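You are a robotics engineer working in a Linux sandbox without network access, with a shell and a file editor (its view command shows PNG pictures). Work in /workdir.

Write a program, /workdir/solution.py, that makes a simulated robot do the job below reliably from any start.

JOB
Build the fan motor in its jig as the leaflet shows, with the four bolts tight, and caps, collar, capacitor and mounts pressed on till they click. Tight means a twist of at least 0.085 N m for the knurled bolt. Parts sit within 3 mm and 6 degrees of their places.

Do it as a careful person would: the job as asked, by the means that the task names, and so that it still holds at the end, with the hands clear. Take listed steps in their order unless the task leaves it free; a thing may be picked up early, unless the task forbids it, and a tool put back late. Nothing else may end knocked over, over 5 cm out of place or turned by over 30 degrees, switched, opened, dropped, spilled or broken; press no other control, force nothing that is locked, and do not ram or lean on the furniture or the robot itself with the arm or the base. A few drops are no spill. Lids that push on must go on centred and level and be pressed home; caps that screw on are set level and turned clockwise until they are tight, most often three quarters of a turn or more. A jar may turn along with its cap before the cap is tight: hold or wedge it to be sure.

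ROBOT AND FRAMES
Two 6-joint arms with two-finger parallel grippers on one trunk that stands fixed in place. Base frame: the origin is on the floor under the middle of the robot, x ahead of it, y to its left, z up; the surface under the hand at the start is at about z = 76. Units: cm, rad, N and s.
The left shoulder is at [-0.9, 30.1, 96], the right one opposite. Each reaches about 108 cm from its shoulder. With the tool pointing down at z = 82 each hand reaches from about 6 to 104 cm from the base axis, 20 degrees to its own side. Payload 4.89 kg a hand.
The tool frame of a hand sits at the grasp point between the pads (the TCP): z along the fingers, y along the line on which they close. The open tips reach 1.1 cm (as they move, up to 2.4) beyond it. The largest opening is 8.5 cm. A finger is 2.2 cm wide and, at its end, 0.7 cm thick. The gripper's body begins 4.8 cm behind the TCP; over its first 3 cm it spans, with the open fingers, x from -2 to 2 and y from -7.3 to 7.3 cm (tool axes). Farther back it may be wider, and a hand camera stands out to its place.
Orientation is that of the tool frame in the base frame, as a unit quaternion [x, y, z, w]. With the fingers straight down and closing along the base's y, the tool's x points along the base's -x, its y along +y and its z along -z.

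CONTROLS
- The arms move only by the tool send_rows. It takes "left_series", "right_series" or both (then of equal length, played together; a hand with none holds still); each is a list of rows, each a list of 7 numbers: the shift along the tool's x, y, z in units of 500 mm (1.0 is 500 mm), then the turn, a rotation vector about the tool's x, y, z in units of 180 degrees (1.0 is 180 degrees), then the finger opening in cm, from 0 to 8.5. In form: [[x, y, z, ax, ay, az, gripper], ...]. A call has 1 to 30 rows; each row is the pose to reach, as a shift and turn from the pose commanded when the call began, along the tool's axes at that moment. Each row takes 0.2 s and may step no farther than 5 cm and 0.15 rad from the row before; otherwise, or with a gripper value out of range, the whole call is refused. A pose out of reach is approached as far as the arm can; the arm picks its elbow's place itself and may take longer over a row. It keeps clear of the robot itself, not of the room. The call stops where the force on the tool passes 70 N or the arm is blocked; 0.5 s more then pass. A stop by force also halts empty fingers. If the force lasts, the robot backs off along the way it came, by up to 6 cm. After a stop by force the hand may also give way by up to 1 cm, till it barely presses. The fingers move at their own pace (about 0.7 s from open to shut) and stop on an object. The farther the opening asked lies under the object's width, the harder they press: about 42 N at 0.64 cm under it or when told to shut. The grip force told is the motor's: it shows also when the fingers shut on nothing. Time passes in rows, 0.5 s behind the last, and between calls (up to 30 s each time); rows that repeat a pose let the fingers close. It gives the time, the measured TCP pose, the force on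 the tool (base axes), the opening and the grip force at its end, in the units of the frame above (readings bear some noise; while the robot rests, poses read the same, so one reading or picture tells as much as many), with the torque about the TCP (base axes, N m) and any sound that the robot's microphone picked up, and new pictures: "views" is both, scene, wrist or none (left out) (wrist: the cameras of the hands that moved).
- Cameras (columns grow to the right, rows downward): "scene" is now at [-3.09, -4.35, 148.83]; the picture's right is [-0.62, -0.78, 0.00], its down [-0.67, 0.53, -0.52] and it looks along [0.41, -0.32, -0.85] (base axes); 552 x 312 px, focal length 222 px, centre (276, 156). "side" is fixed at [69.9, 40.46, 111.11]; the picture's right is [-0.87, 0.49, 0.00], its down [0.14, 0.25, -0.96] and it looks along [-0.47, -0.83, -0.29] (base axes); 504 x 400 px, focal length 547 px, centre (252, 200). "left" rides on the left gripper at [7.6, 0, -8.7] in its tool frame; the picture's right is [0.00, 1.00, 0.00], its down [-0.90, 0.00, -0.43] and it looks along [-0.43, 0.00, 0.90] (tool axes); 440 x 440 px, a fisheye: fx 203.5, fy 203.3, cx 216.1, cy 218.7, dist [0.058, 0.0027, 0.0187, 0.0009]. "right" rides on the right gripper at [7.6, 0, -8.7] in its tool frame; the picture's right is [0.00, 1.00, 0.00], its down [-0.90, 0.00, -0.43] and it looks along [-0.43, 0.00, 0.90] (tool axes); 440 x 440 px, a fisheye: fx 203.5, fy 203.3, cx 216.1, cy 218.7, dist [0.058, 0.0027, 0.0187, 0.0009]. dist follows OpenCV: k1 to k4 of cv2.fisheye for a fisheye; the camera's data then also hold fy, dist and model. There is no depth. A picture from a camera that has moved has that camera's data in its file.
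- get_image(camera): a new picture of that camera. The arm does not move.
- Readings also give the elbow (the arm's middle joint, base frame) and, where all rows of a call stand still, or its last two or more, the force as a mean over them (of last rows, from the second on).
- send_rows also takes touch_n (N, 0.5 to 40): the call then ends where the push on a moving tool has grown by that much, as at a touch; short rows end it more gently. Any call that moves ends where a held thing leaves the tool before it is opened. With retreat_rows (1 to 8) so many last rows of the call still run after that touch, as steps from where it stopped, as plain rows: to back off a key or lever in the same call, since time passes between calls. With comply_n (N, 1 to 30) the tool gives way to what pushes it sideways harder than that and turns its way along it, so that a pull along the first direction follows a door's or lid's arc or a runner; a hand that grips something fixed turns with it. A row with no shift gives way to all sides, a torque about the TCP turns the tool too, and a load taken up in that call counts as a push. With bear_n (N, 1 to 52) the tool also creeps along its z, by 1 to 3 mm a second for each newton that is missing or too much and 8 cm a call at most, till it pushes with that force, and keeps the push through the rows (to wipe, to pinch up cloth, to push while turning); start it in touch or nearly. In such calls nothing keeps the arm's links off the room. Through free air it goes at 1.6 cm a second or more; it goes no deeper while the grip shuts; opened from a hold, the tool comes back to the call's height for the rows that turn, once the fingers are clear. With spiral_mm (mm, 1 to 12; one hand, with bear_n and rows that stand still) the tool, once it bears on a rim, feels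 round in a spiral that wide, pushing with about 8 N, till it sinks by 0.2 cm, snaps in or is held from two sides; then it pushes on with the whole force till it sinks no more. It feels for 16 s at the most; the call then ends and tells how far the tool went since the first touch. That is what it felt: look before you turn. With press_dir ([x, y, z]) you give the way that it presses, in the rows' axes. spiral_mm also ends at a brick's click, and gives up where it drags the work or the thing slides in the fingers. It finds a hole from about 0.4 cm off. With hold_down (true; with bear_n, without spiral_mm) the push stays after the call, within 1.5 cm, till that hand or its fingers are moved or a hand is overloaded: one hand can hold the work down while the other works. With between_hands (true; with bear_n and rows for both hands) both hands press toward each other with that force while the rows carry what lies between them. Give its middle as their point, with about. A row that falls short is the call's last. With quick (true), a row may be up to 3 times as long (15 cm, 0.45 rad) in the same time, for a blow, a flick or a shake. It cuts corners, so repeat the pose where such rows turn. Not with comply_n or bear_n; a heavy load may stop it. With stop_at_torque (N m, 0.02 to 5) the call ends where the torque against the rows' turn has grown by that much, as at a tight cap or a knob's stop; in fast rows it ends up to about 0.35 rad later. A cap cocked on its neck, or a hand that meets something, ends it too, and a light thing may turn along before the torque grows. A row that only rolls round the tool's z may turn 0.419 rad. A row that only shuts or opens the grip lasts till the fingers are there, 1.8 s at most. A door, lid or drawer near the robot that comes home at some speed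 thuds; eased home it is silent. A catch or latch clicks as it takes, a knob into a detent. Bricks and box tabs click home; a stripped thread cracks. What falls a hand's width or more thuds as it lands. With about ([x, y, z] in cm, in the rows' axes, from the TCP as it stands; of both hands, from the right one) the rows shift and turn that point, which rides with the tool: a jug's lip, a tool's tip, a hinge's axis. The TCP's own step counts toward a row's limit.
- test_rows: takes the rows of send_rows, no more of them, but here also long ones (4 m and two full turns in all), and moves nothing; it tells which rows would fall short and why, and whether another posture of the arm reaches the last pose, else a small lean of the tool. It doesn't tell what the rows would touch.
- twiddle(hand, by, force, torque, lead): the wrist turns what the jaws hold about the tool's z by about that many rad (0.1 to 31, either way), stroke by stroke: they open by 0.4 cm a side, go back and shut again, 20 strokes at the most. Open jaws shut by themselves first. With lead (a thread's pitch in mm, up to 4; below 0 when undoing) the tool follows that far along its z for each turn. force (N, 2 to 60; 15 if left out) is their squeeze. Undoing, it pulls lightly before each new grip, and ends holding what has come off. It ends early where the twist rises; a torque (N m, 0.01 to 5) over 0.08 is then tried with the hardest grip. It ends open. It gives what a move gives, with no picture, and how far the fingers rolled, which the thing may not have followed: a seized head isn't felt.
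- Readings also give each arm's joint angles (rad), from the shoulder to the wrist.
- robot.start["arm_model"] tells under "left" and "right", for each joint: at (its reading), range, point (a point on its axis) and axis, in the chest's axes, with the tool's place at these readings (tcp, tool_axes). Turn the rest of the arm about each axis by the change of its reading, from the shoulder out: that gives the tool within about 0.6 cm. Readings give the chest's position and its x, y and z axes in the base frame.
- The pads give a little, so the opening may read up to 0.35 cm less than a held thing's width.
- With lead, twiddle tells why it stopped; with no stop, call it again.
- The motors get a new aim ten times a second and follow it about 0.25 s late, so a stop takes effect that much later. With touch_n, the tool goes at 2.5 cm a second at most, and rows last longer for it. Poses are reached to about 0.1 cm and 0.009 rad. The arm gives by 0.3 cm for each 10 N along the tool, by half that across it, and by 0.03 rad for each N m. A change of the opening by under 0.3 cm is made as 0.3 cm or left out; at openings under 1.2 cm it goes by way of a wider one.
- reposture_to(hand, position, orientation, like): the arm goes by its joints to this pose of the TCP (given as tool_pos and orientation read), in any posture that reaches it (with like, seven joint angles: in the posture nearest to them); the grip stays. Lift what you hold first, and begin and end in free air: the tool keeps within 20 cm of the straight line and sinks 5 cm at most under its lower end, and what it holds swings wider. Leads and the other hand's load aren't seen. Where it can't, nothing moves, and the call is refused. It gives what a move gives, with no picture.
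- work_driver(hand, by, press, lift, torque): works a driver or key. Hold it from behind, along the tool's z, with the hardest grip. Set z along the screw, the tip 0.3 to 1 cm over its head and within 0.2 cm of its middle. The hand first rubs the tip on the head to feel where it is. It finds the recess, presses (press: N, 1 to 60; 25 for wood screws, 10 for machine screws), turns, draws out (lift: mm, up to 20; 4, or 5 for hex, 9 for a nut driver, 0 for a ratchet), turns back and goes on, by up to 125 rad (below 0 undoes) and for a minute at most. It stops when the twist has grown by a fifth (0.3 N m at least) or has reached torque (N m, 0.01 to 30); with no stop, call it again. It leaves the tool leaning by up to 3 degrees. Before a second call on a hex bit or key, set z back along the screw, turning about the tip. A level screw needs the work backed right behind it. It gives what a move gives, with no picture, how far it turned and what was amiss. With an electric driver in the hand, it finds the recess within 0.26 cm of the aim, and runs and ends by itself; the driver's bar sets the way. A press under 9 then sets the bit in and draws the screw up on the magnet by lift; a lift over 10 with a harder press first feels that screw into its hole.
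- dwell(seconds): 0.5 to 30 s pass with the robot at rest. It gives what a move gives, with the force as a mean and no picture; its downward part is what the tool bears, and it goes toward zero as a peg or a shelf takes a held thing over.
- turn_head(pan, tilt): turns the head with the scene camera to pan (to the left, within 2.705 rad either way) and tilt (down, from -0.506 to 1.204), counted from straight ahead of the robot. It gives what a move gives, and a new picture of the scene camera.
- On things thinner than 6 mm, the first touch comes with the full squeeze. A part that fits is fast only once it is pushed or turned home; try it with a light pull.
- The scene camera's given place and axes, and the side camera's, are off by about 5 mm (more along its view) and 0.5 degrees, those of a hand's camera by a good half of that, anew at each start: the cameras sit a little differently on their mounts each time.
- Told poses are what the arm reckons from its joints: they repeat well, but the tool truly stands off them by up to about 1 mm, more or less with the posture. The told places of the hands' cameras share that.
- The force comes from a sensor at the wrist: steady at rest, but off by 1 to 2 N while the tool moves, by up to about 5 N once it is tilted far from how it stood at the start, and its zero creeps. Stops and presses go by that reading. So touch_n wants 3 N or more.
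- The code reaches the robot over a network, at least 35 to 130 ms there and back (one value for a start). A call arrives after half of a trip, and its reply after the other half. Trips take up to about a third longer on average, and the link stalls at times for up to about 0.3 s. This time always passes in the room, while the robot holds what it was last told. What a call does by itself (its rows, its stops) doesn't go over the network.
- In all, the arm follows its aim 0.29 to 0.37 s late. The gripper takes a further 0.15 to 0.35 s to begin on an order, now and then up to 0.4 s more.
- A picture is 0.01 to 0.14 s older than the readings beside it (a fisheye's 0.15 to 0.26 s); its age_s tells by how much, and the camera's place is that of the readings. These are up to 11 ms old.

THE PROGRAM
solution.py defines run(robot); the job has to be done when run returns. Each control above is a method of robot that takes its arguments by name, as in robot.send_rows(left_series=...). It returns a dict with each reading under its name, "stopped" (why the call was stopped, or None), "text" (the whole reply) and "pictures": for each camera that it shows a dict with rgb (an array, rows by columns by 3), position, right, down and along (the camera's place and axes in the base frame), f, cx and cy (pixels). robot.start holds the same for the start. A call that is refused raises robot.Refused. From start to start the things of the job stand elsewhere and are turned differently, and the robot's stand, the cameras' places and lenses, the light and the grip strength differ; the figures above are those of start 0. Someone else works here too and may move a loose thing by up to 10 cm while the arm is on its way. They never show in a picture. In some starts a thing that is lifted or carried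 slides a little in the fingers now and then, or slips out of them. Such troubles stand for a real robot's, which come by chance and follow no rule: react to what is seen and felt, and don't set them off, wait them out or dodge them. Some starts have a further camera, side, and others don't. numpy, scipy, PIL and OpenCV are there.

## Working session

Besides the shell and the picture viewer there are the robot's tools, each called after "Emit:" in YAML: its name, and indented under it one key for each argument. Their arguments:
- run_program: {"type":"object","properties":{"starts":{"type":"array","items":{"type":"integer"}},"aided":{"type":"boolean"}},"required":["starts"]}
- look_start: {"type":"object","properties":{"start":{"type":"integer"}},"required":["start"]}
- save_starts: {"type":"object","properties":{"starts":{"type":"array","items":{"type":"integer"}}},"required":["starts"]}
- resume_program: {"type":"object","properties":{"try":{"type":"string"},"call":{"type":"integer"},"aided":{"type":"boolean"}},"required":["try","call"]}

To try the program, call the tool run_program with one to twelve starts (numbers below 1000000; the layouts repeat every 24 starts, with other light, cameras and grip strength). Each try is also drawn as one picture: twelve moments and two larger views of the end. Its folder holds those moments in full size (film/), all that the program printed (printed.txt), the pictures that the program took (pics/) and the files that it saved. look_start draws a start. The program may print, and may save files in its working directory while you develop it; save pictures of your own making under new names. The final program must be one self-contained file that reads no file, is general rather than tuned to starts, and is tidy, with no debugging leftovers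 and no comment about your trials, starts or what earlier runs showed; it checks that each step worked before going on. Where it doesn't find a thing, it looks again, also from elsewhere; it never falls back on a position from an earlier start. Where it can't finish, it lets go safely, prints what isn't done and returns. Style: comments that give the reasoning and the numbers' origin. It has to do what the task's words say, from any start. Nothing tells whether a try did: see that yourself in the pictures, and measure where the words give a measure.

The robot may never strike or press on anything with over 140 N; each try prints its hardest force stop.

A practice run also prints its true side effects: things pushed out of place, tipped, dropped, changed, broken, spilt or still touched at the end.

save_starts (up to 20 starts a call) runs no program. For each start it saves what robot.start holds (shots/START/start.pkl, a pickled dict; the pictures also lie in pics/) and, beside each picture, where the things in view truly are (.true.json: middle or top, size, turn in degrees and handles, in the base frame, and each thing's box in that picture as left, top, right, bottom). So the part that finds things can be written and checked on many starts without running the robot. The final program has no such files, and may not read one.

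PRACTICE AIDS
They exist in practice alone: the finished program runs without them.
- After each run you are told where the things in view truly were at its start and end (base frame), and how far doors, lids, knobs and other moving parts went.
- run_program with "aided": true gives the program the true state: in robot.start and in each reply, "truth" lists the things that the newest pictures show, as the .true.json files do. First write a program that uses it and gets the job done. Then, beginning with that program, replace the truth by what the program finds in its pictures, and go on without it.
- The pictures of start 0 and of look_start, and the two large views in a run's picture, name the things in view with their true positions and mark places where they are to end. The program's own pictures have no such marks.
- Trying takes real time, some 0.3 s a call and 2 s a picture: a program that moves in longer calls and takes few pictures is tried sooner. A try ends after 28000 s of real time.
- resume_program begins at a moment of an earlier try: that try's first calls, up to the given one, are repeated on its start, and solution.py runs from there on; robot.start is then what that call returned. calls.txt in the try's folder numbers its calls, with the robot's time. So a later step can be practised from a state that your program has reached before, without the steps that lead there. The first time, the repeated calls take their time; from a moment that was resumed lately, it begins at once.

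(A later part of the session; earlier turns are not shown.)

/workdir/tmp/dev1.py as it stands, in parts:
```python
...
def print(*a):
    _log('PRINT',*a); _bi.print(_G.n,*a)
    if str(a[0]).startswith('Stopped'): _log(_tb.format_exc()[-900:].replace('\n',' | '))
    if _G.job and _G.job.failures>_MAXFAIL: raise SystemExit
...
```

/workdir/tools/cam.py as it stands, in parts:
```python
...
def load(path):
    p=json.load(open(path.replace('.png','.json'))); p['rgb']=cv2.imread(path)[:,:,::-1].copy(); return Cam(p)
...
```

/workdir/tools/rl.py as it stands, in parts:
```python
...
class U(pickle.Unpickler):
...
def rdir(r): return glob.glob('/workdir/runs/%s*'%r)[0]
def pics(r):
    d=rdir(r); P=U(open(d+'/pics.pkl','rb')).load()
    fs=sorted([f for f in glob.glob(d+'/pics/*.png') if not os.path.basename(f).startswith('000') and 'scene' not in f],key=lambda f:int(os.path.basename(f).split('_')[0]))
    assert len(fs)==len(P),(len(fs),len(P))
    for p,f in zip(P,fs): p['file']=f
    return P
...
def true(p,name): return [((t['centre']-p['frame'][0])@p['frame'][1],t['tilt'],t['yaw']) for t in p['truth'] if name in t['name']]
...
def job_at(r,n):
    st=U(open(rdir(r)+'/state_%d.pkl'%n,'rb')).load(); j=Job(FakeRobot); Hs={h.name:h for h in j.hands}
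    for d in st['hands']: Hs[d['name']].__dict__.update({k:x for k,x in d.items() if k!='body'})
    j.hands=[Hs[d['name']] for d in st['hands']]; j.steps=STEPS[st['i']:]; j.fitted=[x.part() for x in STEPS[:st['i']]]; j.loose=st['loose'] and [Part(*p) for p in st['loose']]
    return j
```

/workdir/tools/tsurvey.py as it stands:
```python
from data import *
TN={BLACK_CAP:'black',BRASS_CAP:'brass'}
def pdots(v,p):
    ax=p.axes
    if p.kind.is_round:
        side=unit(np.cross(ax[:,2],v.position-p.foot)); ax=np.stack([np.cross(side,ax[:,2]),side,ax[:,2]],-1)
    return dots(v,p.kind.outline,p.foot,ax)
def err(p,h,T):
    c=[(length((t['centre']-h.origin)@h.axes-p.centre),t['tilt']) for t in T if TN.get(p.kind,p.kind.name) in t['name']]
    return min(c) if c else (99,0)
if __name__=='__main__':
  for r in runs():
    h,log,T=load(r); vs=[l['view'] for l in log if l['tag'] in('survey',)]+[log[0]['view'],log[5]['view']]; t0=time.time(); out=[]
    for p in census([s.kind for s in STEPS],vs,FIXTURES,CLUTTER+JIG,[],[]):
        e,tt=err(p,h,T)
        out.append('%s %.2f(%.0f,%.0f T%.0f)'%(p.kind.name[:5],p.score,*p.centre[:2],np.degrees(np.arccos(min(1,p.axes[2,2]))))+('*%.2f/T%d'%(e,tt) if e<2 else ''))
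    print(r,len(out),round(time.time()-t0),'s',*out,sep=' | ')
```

Emit:
run_program:
  starts: [120,121,122,124,125,128,129,130,133,134,135,140]
  aided: true

```text
start 120: the program ran to its end; ended at 1724 s after 828 calls; force stops 0; side effects: none; picture: runs/035_start120/film.png
truly, at the start (base frame, cm): sleeve bearing middle [24.9, -24.0, 76.7], turned 131.0 degrees; felt ring middle [36.0, -25.5, 78.3], turned -90.0 degrees; stator middle [48.5, -4.5, 77.7], turned 5.0 degrees; rotor middle [49.0, -22.9, 83.5], turned -90.0 degrees; nylon spacer middle [36.6, -15.3, 77.7], turned -151.0 degrees; fibre washer middle [32.5, -32.5, 78.1], turned -90.0 degrees; front bracket middle [51.1, -49.8, 78.7], turned -158.0 degrees; sleeve bearing middle [27.1, -11.9, 77.9], turned -159.0 degrees; felt ring middle [36.0, -19.5, 78.3], turned -90.0 degrees; black bearing cap middle [37.3, -31.0, 77.7], turned -162.0 degrees; knurled bolt middle [36.3, -63.5, 80.3], turned -90.0 degrees; knurled bolt middle [40.7, -63.5, 80.3], turned -90.0 degrees; knurled bolt middle [45.2, -63.5, 80.3], turned -90.0 degrees; knurled bolt middle [49.7, -63.5, 80.3], turned -90.0 degrees; brass bearing cap middle [27.4, -50.5, 77.7], turned -109.0 degrees; shaft collar middle [43.2, -25.0, 77.6], turned -137.0 degrees
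truly, at the end (base frame, cm): sleeve bearing middle [44.5, -38.0, 79.9], turned 160.0 degrees; felt ring middle [44.5, -38.0, 80.1], turned -137.0 degrees; stator middle [44.5, -38.0, 82.4], turned -90.0 degrees; rotor middle [44.5, -38.0, 83.9], turned -106.0 degrees; nylon spacer middle [44.4, -38.0, 84.2], turned 162.0 degrees; fibre washer middle [44.4, -38.0, 84.8], turned -74.0 degrees; front bracket middle [44.5, -38.0, 84.4], turned -90.0 degrees; sleeve bearing middle [44.5, -38.0, 86.1], turned 96.0 degrees; felt ring middle [36.0, -19.5, 78.3], turned -90.0 degrees; black bearing cap middle [44.5, -38.0, 80.3], turned -146.0 degrees; knurled bolt middle [45.3, -46.8, 77.9], turned -29.0 degrees; knurled bolt middle [46.9, -35.5, 83.8], turned -57.0 degrees; knurled bolt middle [42.1, -40.5, 83.8], turned -103.0 degrees; knurled bolt middle [42.0, -35.6, 83.8], turned -10.0 degrees; brass bearing cap middle [27.4, -50.5, 77.7], turned -109.0 degrees; shaft collar middle [43.2, -25.0, 77.6], turned -137.0 degrees
371 Trying again: stopped in row 10 (right hand): the held thing left the tool; the commanded pose is now the measured one.
826 Stopped: the bolt could not be brought to its place.
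828 Not fitted: bolt, felt ring, brass cap, collar, capacitor, rubber mount, rubber mount.

start 121: the program ran to its end; ended at 284 s after 131 calls; force stops 0; side effects: none; picture: runs/035_start121/film.png
truly, at the start (base frame, cm): sleeve bearing middle [57.3, 4.9, 77.9], turned 46.0 degrees; felt ring middle [50.6, 7.4, 78.3], turned -45.0 degrees; stator middle [41.8, 30.3, 77.7], turned 85.0 degrees; rotor middle [53.0, 29.7, 83.5], turned -75.0 degrees; nylon spacer middle [42.1, 10.7, 77.7], turned 140.0 degrees; fibre washer middle [53.0, 0.0, 78.1], turned -45.0 degrees; front bracket middle [85.5, -1.8, 78.1], turned -99.0 degrees; sleeve bearing middle [45.0, -0.6, 77.9], turned 78.0 degrees; felt ring middle [46.3, 11.7, 78.3], turned -45.0 degrees; black bearing cap middle [56.4, -9.5, 77.7], turned 131.0 degrees; knurled bolt middle [77.6, -19.3, 80.3], turned -45.0 degrees; knurled bolt middle [80.8, -16.1, 80.3], turned -45.0 degrees; knurled bolt middle [84.0, -12.9, 80.3], turned -45.0 degrees; knurled bolt middle [87.2, -9.7, 80.3], turned -45.0 degrees; brass bearing cap middle [61.1, -17.9, 77.5], turned -52.0 degrees; shaft collar middle [76.0, -9.0, 77.6], turned -177.0 degrees
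truly, at the end (base frame, cm): sleeve bearing middle [65.4, 4.6, 79.9], turned -14.0 degrees; felt ring middle [65.4, 4.6, 80.1], turned -75.0 degrees; stator middle [41.7, 30.4, 77.7], turned 85.0 degrees; rotor middle [53.0, 29.7, 83.5], turned -75.0 degrees; nylon spacer middle [42.1, 10.7, 77.7], turned 140.0 degrees; fibre washer middle [53.0, 0.0, 78.1], turned -45.0 degrees; front bracket middle [85.5, -1.8, 78.1], turned -99.0 degrees; sleeve bearing middle [45.0, -0.6, 77.9], turned 78.0 degrees; felt ring middle [46.3, 11.7, 78.3], turned -45.0 degrees; black bearing cap middle [65.4, 4.6, 80.3], turned 131.0 degrees; knurled bolt middle [77.6, -19.3, 80.3], turned -45.0 degrees; knurled bolt middle [80.8, -16.1, 80.3], turned -45.0 degrees; knurled bolt middle [84.0, -12.9, 80.3], turned -45.0 degrees; knurled bolt middle [87.2, -9.7, 80.3], turned -45.0 degrees; brass bearing cap middle [61.1, -17.9, 77.5], turned -51.0 degrees; shaft collar middle [76.0, -9.0, 77.6], turned -177.0 degrees
127 Stopped: no free route.
131 Stopped: no free route.
131 Not fitted: stator, rotor, nylon spacer, fibre washer, front bracket, sleeve bearing, bolt, bolt, bolt, bolt, felt ring, brass cap, collar, capacitor, rubber mount, rubber mount.

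start 122: the program ran to its end; ended at 1482 s after 675 calls; force stops 0; side effects: none; picture: runs/035_start122/film.png
truly, at the start (base frame, cm): sleeve bearing middle [81.4, 0.4, 77.9], turned 129.0 degrees; felt ring middle [61.2, 11.0, 78.3], turned -45.0 degrees; stator middle [68.9, 21.8, 78.9], turned 126.0 degrees; rotor middle [67.9, 30.8, 82.3], turned -133.0 degrees; nylon spacer middle [49.9, 14.0, 77.7], turned -76.0 degrees; fibre washer middle [63.6, 3.5, 78.1], turned -45.0 degrees; front bracket middle [94.9, 0.8, 78.4], turned 25.0 degrees; sleeve bearing middle [63.6, 15.8, 77.9], turned 19.0 degrees; felt ring middle [56.9, 15.2, 78.3], turned -45.0 degrees; black bearing cap middle [69.6, -1.0, 77.7], turned 85.0 degrees; knurled bolt middle [88.2, -15.7, 80.3], turned -45.0 degrees; knurled bolt middle [91.4, -12.6, 80.3], turned -45.0 degrees; knurled bolt middle [94.6, -9.4, 80.3], turned -45.0 degrees; knurled bolt middle [97.8, -6.2, 80.3], turned -45.0 degrees; brass bearing cap middle [68.2, 11.4, 77.7], turned 17.0 degrees; shaft collar middle [77.9, -19.1, 77.6], turned 22.0 degrees
truly, at the end (base frame, cm): sleeve bearing middle [76.0, 8.1, 79.9], turned 113.0 degrees; felt ring middle [76.0, 8.1, 80.1], turned 176.0 degrees; stator middle [76.0, 8.1, 82.4], turned 134.0 degrees; rotor middle [76.0, 8.1, 83.9], turned -171.0 degrees; nylon spacer middle [76.0, 8.1, 84.2], turned -85.0 degrees; fibre washer middle [76.0, 8.1, 84.8], turned -39.0 degrees; front bracket middle [76.0, 8.0, 84.4], turned 134.0 degrees; sleeve bearing middle [76.0, 8.0, 86.1], turned 8.0 degrees; felt ring middle [76.0, 8.0, 86.3], turned -63.0 degrees; black bearing cap middle [76.0, 8.1, 80.3], turned 70.0 degrees; knurled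 bolt middle [79.5, 8.1, 83.8], turned -41.0 degrees; knurled bolt middle [76.0, 11.6, 83.8], turned -96.0 degrees; knurled bolt middle [76.0, 4.6, 83.8], turned 20.0 degrees; knurled bolt middle [72.5, 8.1, 83.8], turned -84.0 degrees; brass bearing cap middle [76.0, 8.0, 86.5], turned -102.0 degrees; shaft collar middle [76.0, 8.1, 87.5], turned 83.0 degrees
93 Trying again: stopped in row 9 (left hand): the held thing left the tool; the commanded pose is now the measured one.
110 Trying again: stopped in row 9 (left hand): the held thing left the tool; the commanded pose is now the measured one.
314 Trying again: the sleeve bearing is loose or too high (2.15 cm).
675 The fan motor is built.

start 124: the program ran to its end; ended at 1302 s after 613 calls; force stops 0; side effects: none; picture: runs/035_start124/film.png
truly, at the start (base frame, cm): sleeve bearing middle [64.8, 1.3, 77.9], turned 86.0 degrees; felt ring middle [57.6, 21.6, 78.3], turned -45.0 degrees; stator middle [65.5, 38.3, 78.9], turned -37.0 degrees; rotor middle [51.8, 41.9, 82.3], turned -57.0 degrees; nylon spacer middle [40.0, 23.9, 76.5], turned -45.0 degrees; fibre washer middle [60.1, 14.1, 78.1], turned -45.0 degrees; front bracket middle [88.6, 10.5, 78.7], turned -74.0 degrees; sleeve bearing middle [60.7, 29.5, 77.9], turned 42.0 degrees; felt ring middle [53.4, 25.8, 78.3], turned -45.0 degrees; black bearing cap middle [55.9, 31.3, 77.7], turned 125.0 degrees; knurled bolt middle [84.7, -5.1, 80.3], turned -45.0 degrees; knurled bolt middle [87.9, -1.9, 80.3], turned -45.0 degrees; knurled bolt middle [91.0, 1.2, 80.3], turned -45.0 degrees; knurled bolt middle [94.2, 4.4, 80.3], turned -45.0 degrees; brass bearing cap middle [65.5, 11.7, 77.7], turned 100.0 degrees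; shaft collar middle [64.4, 25.4, 77.6], turned 94.0 degrees
truly, at the end (base frame, cm): sleeve bearing middle [72.6, 18.7, 86.1], turned 132.0 degrees; felt ring middle [72.5, 18.8, 80.1], turned -37.0 degrees; stator middle [72.5, 18.8, 82.4], turned -45.0 degrees; rotor middle [72.6, 18.7, 83.9], turned -56.0 degrees; nylon spacer middle [72.6, 18.7, 84.2], turned -28.0 degrees; fibre washer middle [72.6, 18.8, 84.8], turned -42.0 degrees; front bracket middle [72.6, 18.7, 84.4], turned 45.0 degrees; sleeve bearing middle [72.5, 18.7, 79.9], turned 39.0 degrees; felt ring middle [72.5, 18.7, 86.3], turned -76.0 degrees; black bearing cap middle [72.5, 18.8, 80.3], turned 170.0 degrees; knurled bolt middle [76.0, 18.7, 83.8], turned -170.0 degrees; knurled bolt middle [72.5, 22.2, 83.8], turned 32.0 degrees; knurled bolt middle [72.5, 15.3, 83.8], turned -92.0 degrees; knurled bolt middle [69.0, 18.8, 83.8], turned -83.0 degrees; brass bearing cap middle [72.6, 18.7, 86.5], turned 56.0 degrees; shaft collar middle [72.6, 18.7, 87.5], turned 109.0 degrees
83 Trying again: stopped in row 2 (left hand): the held thing left the tool; the commanded pose is now the measured one.
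547 Trying again: stopped in row 12 (left hand): the held thing left the tool; the commanded pose is now the measured one.
613 The fan motor is built.

start 125: the program ran to its end; ended at 1576 s after 679 calls; force stops 0; side effects: none; picture: runs/035_start125/film.png
truly, at the start (base frame, cm): sleeve bearing middle [65.1, 8.1, 77.9], turned 77.0 degrees; felt ring middle [57.6, 14.5, 78.3], turned -45.0 degrees; stator middle [67.4, 24.1, 78.9], turned 150.0 degrees; rotor middle [62.0, 34.3, 83.5], turned 179.0 degrees; nylon spacer middle [54.1, 10.3, 77.7], turned 154.0 degrees; fibre washer middle [60.1, 7.1, 78.1], turned -45.0 degrees; front bracket middle [87.8, 6.7, 78.7], turned -67.0 degrees; sleeve bearing middle [47.0, 9.7, 76.7], turned 83.0 degrees; felt ring middle [53.4, 18.7, 78.3], turned -45.0 degrees; black bearing cap middle [44.9, 19.4, 77.7], turned -45.0 degrees; knurled bolt middle [84.7, -12.2, 80.3], turned -45.0 degrees; knurled bolt middle [87.9, -9.0, 80.3], turned -45.0 degrees; knurled bolt middle [91.0, -5.8, 80.3], turned -45.0 degrees; knurled bolt middle [94.2, -2.7, 80.3], turned -45.0 degrees; brass bearing cap middle [74.6, -2.9, 77.7], turned 104.0 degrees; shaft collar middle [60.0, -3.7, 77.1], turned 134.0 degrees
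truly, at the end (base frame, cm): sleeve bearing middle [72.5, 11.6, 79.9], turned 77.0 degrees; felt ring middle [72.5, 11.6, 80.1], turned -38.0 degrees; stator middle [72.5, 11.7, 82.4], turned 135.0 degrees; rotor middle [72.5, 11.6, 83.9], turned 133.0 degrees; nylon spacer middle [72.5, 11.6, 84.2], turned 153.0 degrees; fibre washer middle [72.5, 11.6, 84.8], turned -61.0 degrees; front bracket middle [72.5, 11.6, 84.4], turned -45.0 degrees; sleeve bearing middle [72.5, 11.6, 86.1], turned 53.0 degrees; felt ring middle [72.5, 11.6, 86.3], turned -92.0 degrees; black bearing cap middle [72.5, 11.7, 80.3], turned -91.0 degrees; knurled bolt middle [75.9, 11.6, 83.8], turned -61.0 degrees; knurled bolt middle [72.5, 15.1, 83.8], turned -94.0 degrees; knurled bolt middle [72.4, 8.2, 83.8], turned 29.0 degrees; knurled bolt middle [69.0, 11.7, 83.8], turned -34.0 degrees; brass bearing cap middle [72.5, 11.6, 86.5], turned 74.0 degrees; shaft collar middle [72.5, 11.6, 87.5], turned 171.0 degrees
199 Trying again: the bolt has been moved.
309 Trying again: the sleeve bearing is loose or too high (3.25 cm).
679 The fan motor is built.

start 128: the program ran to its end; ended at 1197 s after 558 calls; force stops 0; side effects: none; picture: runs/035_start128/film.png
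truly, at the start (base frame, cm): sleeve bearing middle [79.7, -17.3, 77.9], turned -53.0 degrees; felt ring middle [64.7, 0.4, 78.3], turned -45.0 degrees; stator middle [72.8, 16.6, 78.9], turned -150.0 degrees; rotor middle [56.0, 23.2, 82.3], turned -54.0 degrees; nylon spacer middle [69.6, 2.9, 77.7], turned -137.0 degrees; fibre washer middle [67.2, -7.0, 78.1], turned -45.0 degrees; front bracket middle [96.7, -10.6, 78.7], turned -45.0 degrees; sleeve bearing middle [70.2, -14.2, 77.9], turned 4.0 degrees; felt ring middle [60.5, 4.6, 78.3], turned -45.0 degrees; black bearing cap middle [67.9, 10.4, 77.7], turned 22.0 degrees; knurled bolt middle [91.8, -26.3, 80.3], turned -45.0 degrees; knurled bolt middle [94.9, -23.1, 80.3], turned -45.0 degrees; knurled bolt middle [98.1, -19.9, 80.3], turned -45.0 degrees; knurled bolt middle [101.3, -16.8, 80.3], turned -45.0 degrees; brass bearing cap middle [84.8, -13.6, 77.7], turned -90.0 degrees; shaft collar middle [73.0, -19.6, 77.6], turned 97.0 degrees
truly, at the end (base frame, cm): sleeve bearing middle [79.6, -2.4, 79.9], turned -24.0 degrees; felt ring middle [79.6, -2.5, 80.1], turned -68.0 degrees; stator middle [79.6, -2.4, 82.4], turned -136.0 degrees; rotor middle [79.6, -2.4, 83.9], turned -58.0 degrees; nylon spacer middle [79.6, -2.5, 84.2], turned -158.0 degrees; fibre washer middle [79.6, -2.4, 84.8], turned -50.0 degrees; front bracket middle [79.6, -2.4, 84.4], turned -46.0 degrees; sleeve bearing middle [79.6, -2.4, 86.1], turned 16.0 degrees; felt ring middle [79.6, -2.4, 86.3], turned -11.0 degrees; black bearing cap middle [79.6, -2.4, 80.3], turned 51.0 degrees; knurled bolt middle [83.0, -2.5, 83.8], turned -91.0 degrees; knurled bolt middle [79.6, 1.0, 83.8], turned -79.0 degrees; knurled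 bolt middle [79.5, -5.9, 83.8], turned 19.0 degrees; knurled bolt middle [76.1, -2.4, 83.8], turned -51.0 degrees; brass bearing cap middle [79.6, -2.4, 86.5], turned -90.0 degrees; shaft collar middle [79.6, -2.4, 87.5], turned 97.0 degrees
558 The fan motor is built.

start 129: the program ran to its end; ended at 1514 s after 639 calls; force stops 0; side effects: none; picture: runs/035_start129/film.png
truly, at the start (base frame, cm): sleeve bearing middle [47.0, 9.7, 76.7], turned 135.0 degrees; felt ring middle [61.2, 11.0, 78.3], turned -45.0 degrees; stator middle [55.3, 34.6, 77.7], turned 167.0 degrees; rotor middle [66.8, 19.5, 83.5], turned 159.0 degrees; nylon spacer middle [64.5, -8.8, 76.7], turned -45.0 degrees; fibre washer middle [63.6, 3.5, 78.1], turned -45.0 degrees; front bracket middle [93.3, 1.3, 78.7], turned 92.0 degrees; sleeve bearing middle [66.8, 5.1, 77.9], turned -58.0 degrees; felt ring middle [56.9, 15.2, 78.3], turned -45.0 degrees; black bearing cap middle [68.7, 10.2, 77.7], turned -112.0 degrees; knurled bolt middle [88.2, -15.7, 80.3], turned -45.0 degrees; knurled bolt middle [91.4, -12.6, 80.3], turned -45.0 degrees; knurled bolt middle [94.6, -9.4, 80.3], turned -45.0 degrees; knurled bolt middle [97.8, -6.2, 80.3], turned -45.0 degrees; brass bearing cap middle [57.8, 5.8, 77.7], turned 15.0 degrees; shaft collar middle [74.4, -14.1, 77.6], turned 129.0 degrees
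truly, at the end (base frame, cm): sleeve bearing middle [76.0, 8.1, 86.1], turned 50.0 degrees; felt ring middle [76.0, 8.1, 80.1], turned -15.0 degrees; stator middle [76.0, 8.1, 82.4], turned 135.0 degrees; rotor middle [76.0, 8.1, 83.9], turned 175.0 degrees; front bracket middle [76.0, 8.1, 84.4], turned 134.0 degrees; felt ring middle [76.0, 8.1, 86.3], turned -75.0 degrees; black bearing cap middle [76.0, 8.1, 80.3], turned -52.0 degrees; knurled bolt middle [79.5, 8.1, 83.8], turned -44.0 degrees; knurled bolt middle [76.0, 11.6, 83.8], turned -97.0 degrees; knurled bolt middle [76.0, 4.7, 83.8], turned 17.0 degrees; knurled bolt middle [72.5, 8.1, 83.8], turned -83.0 degrees; brass bearing cap middle [76.0, 8.1, 86.5], turned -15.0 degrees; shaft collar middle [76.0, 8.1, 87.5], turned 99.0 degrees; round capacitor middle [80.1, 12.2, 81.4], turned 130.0 degrees; rubber mount middle [72.2, 12.0, 79.9], turned -164.0 degrees; rubber mount middle [79.8, 4.3, 79.9], turned 160.0 degrees
65 Trying again: the nylon spacer has been moved.
227 Trying again: the rubber mount has been moved.
639 The fan motor is built.

start 130: the program ran to its end; ended at 1530 s after 682 calls; force stops 1, the hardest at 70 N; side effects: none; picture: runs/035_start130/film.png
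truly, at the start (base frame, cm): sleeve bearing middle [72.7, -0.7, 77.9], turned -83.0 degrees; felt ring middle [64.7, 14.5, 78.3], turned -45.0 degrees; stator middle [75.8, 26.9, 78.9], turned 135.0 degrees; rotor middle [63.9, 32.9, 83.5], turned -128.0 degrees; nylon spacer middle [45.5, 20.0, 76.5], turned 109.0 degrees; fibre washer middle [67.2, 7.1, 78.1], turned -45.0 degrees; front bracket middle [96.9, 2.5, 78.7], turned 92.0 degrees; sleeve bearing middle [76.4, -4.2, 77.9], turned 90.0 degrees; felt ring middle [60.5, 18.7, 78.3], turned -45.0 degrees; black bearing cap middle [70.3, 4.8, 77.7], turned 135.0 degrees; knurled bolt middle [91.7, -12.2, 80.3], turned -45.0 degrees; knurled bolt middle [94.9, -9.0, 80.3], turned -45.0 degrees; knurled bolt middle [98.1, -5.8, 80.3], turned -45.0 degrees; knurled bolt middle [101.3, -2.7, 80.3], turned -45.0 degrees; brass bearing cap middle [77.4, 5.1, 77.7], turned 42.0 degrees; shaft collar middle [84.4, -15.6, 77.6], turned 84.0 degrees
truly, at the end (base frame, cm): sleeve bearing middle [79.6, 11.6, 79.9], turned -68.0 degrees; felt ring middle [79.6, 11.6, 80.1], turned -58.0 degrees; stator middle [79.6, 11.6, 82.4], turned 135.0 degrees; rotor middle [79.6, 11.6, 83.9], turned -175.0 degrees; nylon spacer middle [79.6, 11.6, 84.2], turned 169.0 degrees; fibre washer middle [79.6, 11.6, 84.8], turned -16.0 degrees; front bracket middle [79.6, 11.6, 84.4], turned -135.0 degrees; sleeve bearing middle [79.6, 11.6, 86.1], turned 134.0 degrees; felt ring middle [79.6, 11.7, 86.3], turned -73.0 degrees; black bearing cap middle [79.6, 11.7, 80.3], turned 164.0 degrees; knurled bolt middle [83.1, 11.6, 83.8], turned -31.0 degrees; knurled bolt middle [79.6, 15.1, 83.8], turned 21.0 degrees; knurled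 bolt middle [79.6, 8.2, 83.8], turned 58.0 degrees; knurled bolt middle [76.1, 11.7, 83.8], turned -33.0 degrees; brass bearing cap middle [79.6, 11.6, 86.5], turned -48.0 degrees; shaft collar middle [79.6, 11.6, 87.5], turned 84.0 degrees
155 Trying again: the nylon spacer is no longer where it was seen.
287 Trying again: the sleeve bearing is loose or too high (3.25 cm).
410 Trying again: the bolt has moved.
539 Trying again: the brass cap has moved.
588 Trying again: stopped in row 11 (left hand): the force on the tool passed its limit at 70 N (the readings are from after the stop); the commanded pose is now the measured one.
682 The fan motor is built.

start 133: the program ran to its end; ended at 1486 s after 611 calls; force stops 0; side effects: none; picture: runs/035_start133/film.png
truly, at the start (base frame, cm): sleeve bearing middle [61.6, 26.1, 77.9], turned 139.0 degrees; felt ring middle [64.7, 14.5, 78.3], turned -45.0 degrees; stator middle [59.7, 36.1, 78.3], turned 7.0 degrees; rotor middle [67.9, 30.5, 83.5], turned 132.0 degrees; nylon spacer middle [52.3, 13.2, 77.7], turned 88.0 degrees; fibre washer middle [67.2, 7.1, 78.1], turned -45.0 degrees; front bracket middle [71.4, 22.9, 78.7], turned 12.0 degrees; sleeve bearing middle [61.9, 1.4, 76.7], turned 116.0 degrees; felt ring middle [60.5, 18.7, 78.3], turned -45.0 degrees; black bearing cap middle [45.3, 20.6, 77.1], turned 70.0 degrees; knurled bolt middle [91.7, -12.2, 80.3], turned -45.0 degrees; knurled bolt middle [94.9, -9.0, 80.3], turned -45.0 degrees; knurled bolt middle [98.1, -5.8, 80.3], turned -45.0 degrees; knurled bolt middle [101.3, -2.7, 80.3], turned -45.0 degrees; brass bearing cap middle [72.1, 12.9, 77.7], turned -45.0 degrees; shaft collar middle [68.4, 1.4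, 77.6], turned 98.0 degrees
truly, at the end (base frame, cm): felt ring middle [79.6, 11.6, 80.1], turned -30.0 degrees; stator middle [79.6, 11.7, 82.4], turned -45.0 degrees; rotor middle [79.6, 11.7, 83.9], turned 133.0 degrees; front bracket middle [79.5, 11.7, 84.4], turned 45.0 degrees; sleeve bearing middle [79.6, 11.7, 79.9], turned 177.0 degrees; felt ring middle [79.6, 11.7, 86.3], turned -69.0 degrees; black bearing cap middle [79.6, 11.7, 80.3], turned 40.0 degrees; knurled bolt middle [83.0, 11.7, 83.8], turned -39.0 degrees; knurled bolt middle [79.6, 15.2, 83.8], turned 29.0 degrees; knurled bolt middle [79.5, 8.2, 83.8], turned 75.0 degrees; knurled bolt middle [76.1, 11.7, 83.8], turned -58.0 degrees; brass bearing cap middle [79.5, 11.7, 86.5], turned -179.0 degrees; shaft collar middle [79.6, 11.7, 87.5], turned 98.0 degrees; round capacitor middle [83.7, 15.8, 81.4], turned -86.0 degrees; rubber mount middle [83.4, 7.9, 79.9], turned -145.0 degrees; rubber mount middle [75.7, 15.5, 79.9], turned 167.0 degrees
611 The fan motor is built.

start 134: the program ran to its end; ended at 1453 s after 620 calls; force stops 0; side effects: none; picture: runs/035_start134/film.png
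truly, at the start (base frame, cm): sleeve bearing middle [69.3, -7.1, 77.9], turned -39.0 degrees; felt ring middle [76.0, 14.5, 78.3], turned -90.0 degrees; stator middle [93.2, 25.9, 78.9], turned 91.0 degrees; rotor middle [87.0, 31.7, 82.3], turned 85.0 degrees; nylon spacer middle [67.6, 26.1, 77.7], turned -110.0 degrees; fibre washer middle [72.5, 7.5, 78.1], turned -90.0 degrees; front bracket middle [91.8, -11.9, 78.7], turned -92.0 degrees; sleeve bearing middle [69.3, 8.9, 77.9], turned 149.0 degrees; felt ring middle [76.0, 20.5, 78.3], turned -90.0 degrees; black bearing cap middle [73.6, 29.2, 77.7], turned -13.0 degrees; knurled bolt middle [76.2, -23.5, 80.3], turned -90.0 degrees; knurled bolt middle [80.7, -23.5, 80.3], turned -90.0 degrees; knurled bolt middle [85.2, -23.5, 80.3], turned -90.0 degrees; knurled bolt middle [89.7, -23.5, 80.3], turned -90.0 degrees; brass bearing cap middle [68.5, 15.7, 77.7], turned 31.0 degrees; shaft collar middle [80.5, -17.0, 77.6], turned -15.0 degrees
truly, at the end (base frame, cm): sleeve bearing middle [84.6, 2.0, 86.1], turned -45.0 degrees; felt ring middle [84.5, 1.9, 80.1], turned -114.0 degrees; stator middle [84.5, 2.0, 82.4], turned 90.0 degrees; rotor middle [84.6, 2.0, 83.9], turned 91.0 degrees; nylon spacer middle [84.6, 2.0, 84.2], turned 177.0 degrees; fibre washer middle [84.6, 2.0, 84.8], turned -79.0 degrees; front bracket middle [84.6, 2.0, 84.4], turned 0.0 degrees; sleeve bearing middle [84.6, 1.9, 79.9], turned 121.0 degrees; felt ring middle [84.5, 2.0, 86.3], turned -120.0 degrees; black bearing cap middle [84.5, 2.0, 80.3], turned -90.0 degrees; knurled bolt middle [87.0, -0.5, 83.8], turned -79.0 degrees; knurled bolt middle [87.0, 4.4, 83.8], turned 143.0 degrees; knurled bolt middle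 [82.1, -0.5, 83.8], turned 162.0 degrees; knurled bolt middle [82.1, 4.4, 83.8], turned -23.0 degrees; brass bearing cap middle [84.6, 2.0, 86.5], turned 47.0 degrees; shaft collar middle [84.6, 2.0, 87.5], turned -15.0 degrees
107 Trying again: the black cap has moved.
111 Trying again: the black cap is no longer where it was seen.
555 Trying again: stopped in row 7 (left hand): the held thing left the tool; the commanded pose is now the measured one.
620 The fan motor is built.

start 135: the program ran to its end; ended at 1294 s after 612 calls; force stops 0; side effects: none; picture: runs/035_start135/film.png
truly, at the start (base frame, cm): sleeve bearing middle [76.6, -7.4, 77.9], turned -76.0 degrees; felt ring middle [54.1, 18.1, 78.3], turned -45.0 degrees; stator middle [63.8, 31.8, 78.9], turned -166.0 degrees; rotor middle [46.9, 39.1, 82.3], turned 66.0 degrees; nylon spacer middle [60.9, 0.9, 77.7], turned 71.0 degrees; fibre washer middle [56.6, 10.6, 78.1], turned -45.0 degrees; front bracket middle [86.1, 6.0, 78.7], turned -100.0 degrees; sleeve bearing middle [37.5, 20.8, 77.9], turned -77.0 degrees; felt ring middle [49.8, 22.3, 78.3], turned -45.0 degrees; black bearing cap middle [42.6, 31.8, 77.2], turned -94.0 degrees; knurled bolt middle [81.1, -8.6, 80.3], turned -45.0 degrees; knurled bolt middle [84.3, -5.4, 80.3], turned -45.0 degrees; knurled bolt middle [87.5, -2.3, 80.3], turned -45.0 degrees; knurled bolt middle [90.7, 0.9, 80.3], turned -45.0 degrees; brass bearing cap middle [47.3, 11.0, 77.7], turned -7.0 degrees; shaft collar middle [53.0, 5.3, 77.6], turned -91.0 degrees
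truly, at the end (base frame, cm): sleeve bearing middle [68.9, 15.3, 79.9], turned -151.0 degrees; felt ring middle [68.9, 15.3, 80.1], turned -33.0 degrees; stator middle [68.9, 15.3, 82.4], turned -135.0 degrees; rotor middle [68.9, 15.2, 83.9], turned 67.0 degrees; fibre washer middle [69.0, 15.2, 84.8], turned -46.0 degrees; front bracket middle [69.0, 15.2, 84.4], turned -135.0 degrees; sleeve bearing middle [69.0, 15.2, 86.1], turned -61.0 degrees; felt ring middle [69.0, 15.3, 86.3], turned -72.0 degrees; black bearing cap middle [68.9, 15.3, 80.3], turned 159.0 degrees; knurled bolt middle [72.4, 15.3, 83.8], turned -73.0 degrees; knurled bolt middle [68.9, 18.7, 83.8], turned -63.0 degrees; knurled bolt middle [68.9, 11.8, 83.8], turned -18.0 degrees; knurled bolt middle [65.5, 15.3, 83.8], turned -63.0 degrees; brass bearing cap middle [69.0, 15.2, 86.5], turned -22.0 degrees; shaft collar middle [68.9, 15.2, 87.5], turned -47.0 degrees; round capacitor middle [73.0, 19.4, 81.4], turned 65.0 degrees
612 The fan motor is built.

start 140: the program ran to its end; ended at 1944 s after 876 calls; force stops 0; side effects: none; picture: runs/035_start140/film.png
truly, at the start (base frame, cm): sleeve bearing middle [58.9, 16.2, 77.9], turned -21.0 degrees; felt ring middle [64.7, 7.4, 78.3], turned -45.0 degrees; stator middle [61.1, 31.2, 77.9], turned -83.0 degrees; rotor middle [76.2, 22.1, 82.3], turned -62.0 degrees; nylon spacer middle [54.9, 15.4, 77.7], turned 73.0 degrees; fibre washer middle [67.2, 0.0, 78.1], turned -45.0 degrees; front bracket middle [97.1, -1.1, 78.2], turned 129.0 degrees; sleeve bearing middle [59.3, 20.5, 77.9], turned 159.0 degrees; felt ring middle [60.5, 11.7, 78.3], turned -45.0 degrees; black bearing cap middle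 [52.9, 4.3, 77.4], turned 125.0 degrees; knurled bolt middle [91.7, -19.3, 80.3], turned -45.0 degrees; knurled bolt middle [94.9, -16.1, 80.3], turned -45.0 degrees; knurled bolt middle [98.1, -12.9, 80.3], turned -45.0 degrees; knurled bolt middle [101.3, -9.7, 80.3], turned -45.0 degrees; brass bearing cap middle [70.8, 6.3, 77.7], turned 13.0 degrees; shaft collar middle [81.5, -3.0, 77.6], turned 178.0 degrees
truly, at the end (base frame, cm): sleeve bearing middle [79.6, 4.6, 79.9], turned -51.0 degrees; felt ring middle [79.5, 4.6, 80.1], turned -24.0 degrees; stator middle [79.6, 4.6, 82.4], turned -135.0 degrees; rotor middle [79.6, 4.6, 83.9], turned -111.0 degrees; nylon spacer middle [79.6, 4.6, 84.2], turned 75.0 degrees; fibre washer middle [79.6, 4.6, 84.8], turned -3.0 degrees; front bracket middle [79.6, 4.6, 84.4], turned 135.0 degrees; sleeve bearing middle [79.6, 4.6, 86.1], turned 113.0 degrees; felt ring middle [79.6, 4.6, 86.3], turned 0.0 degrees; black bearing cap middle [79.5, 4.6, 80.3], turned 134.0 degrees; knurled bolt middle [83.0, 4.6, 83.8], turned -45.0 degrees; knurled bolt middle [79.6, 8.0, 83.8], turned -107.0 degrees; knurled bolt middle [79.5, 1.1, 83.8], turned 13.0 degrees; knurled bolt middle [76.1, 4.6, 83.8], turned -47.0 degrees; brass bearing cap middle [79.6, 4.6, 86.5], turned -74.0 degrees; shaft collar middle [79.6, 4.6, 87.5], turned -62.0 degrees
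184 Trying again: stopped in row 4 (left hand): the held thing left the tool; the commanded pose is now the measured one.
553 Trying again: stopped in row 6 (left hand): the held thing left the tool; the commanded pose is now the measured one.
585 Trying again: stopped in row 11 (left hand): the held thing left the tool; the commanded pose is now the measured one.
625 Trying again: the fingers met something on their way to the felt ring.
876 The fan motor is built.
```

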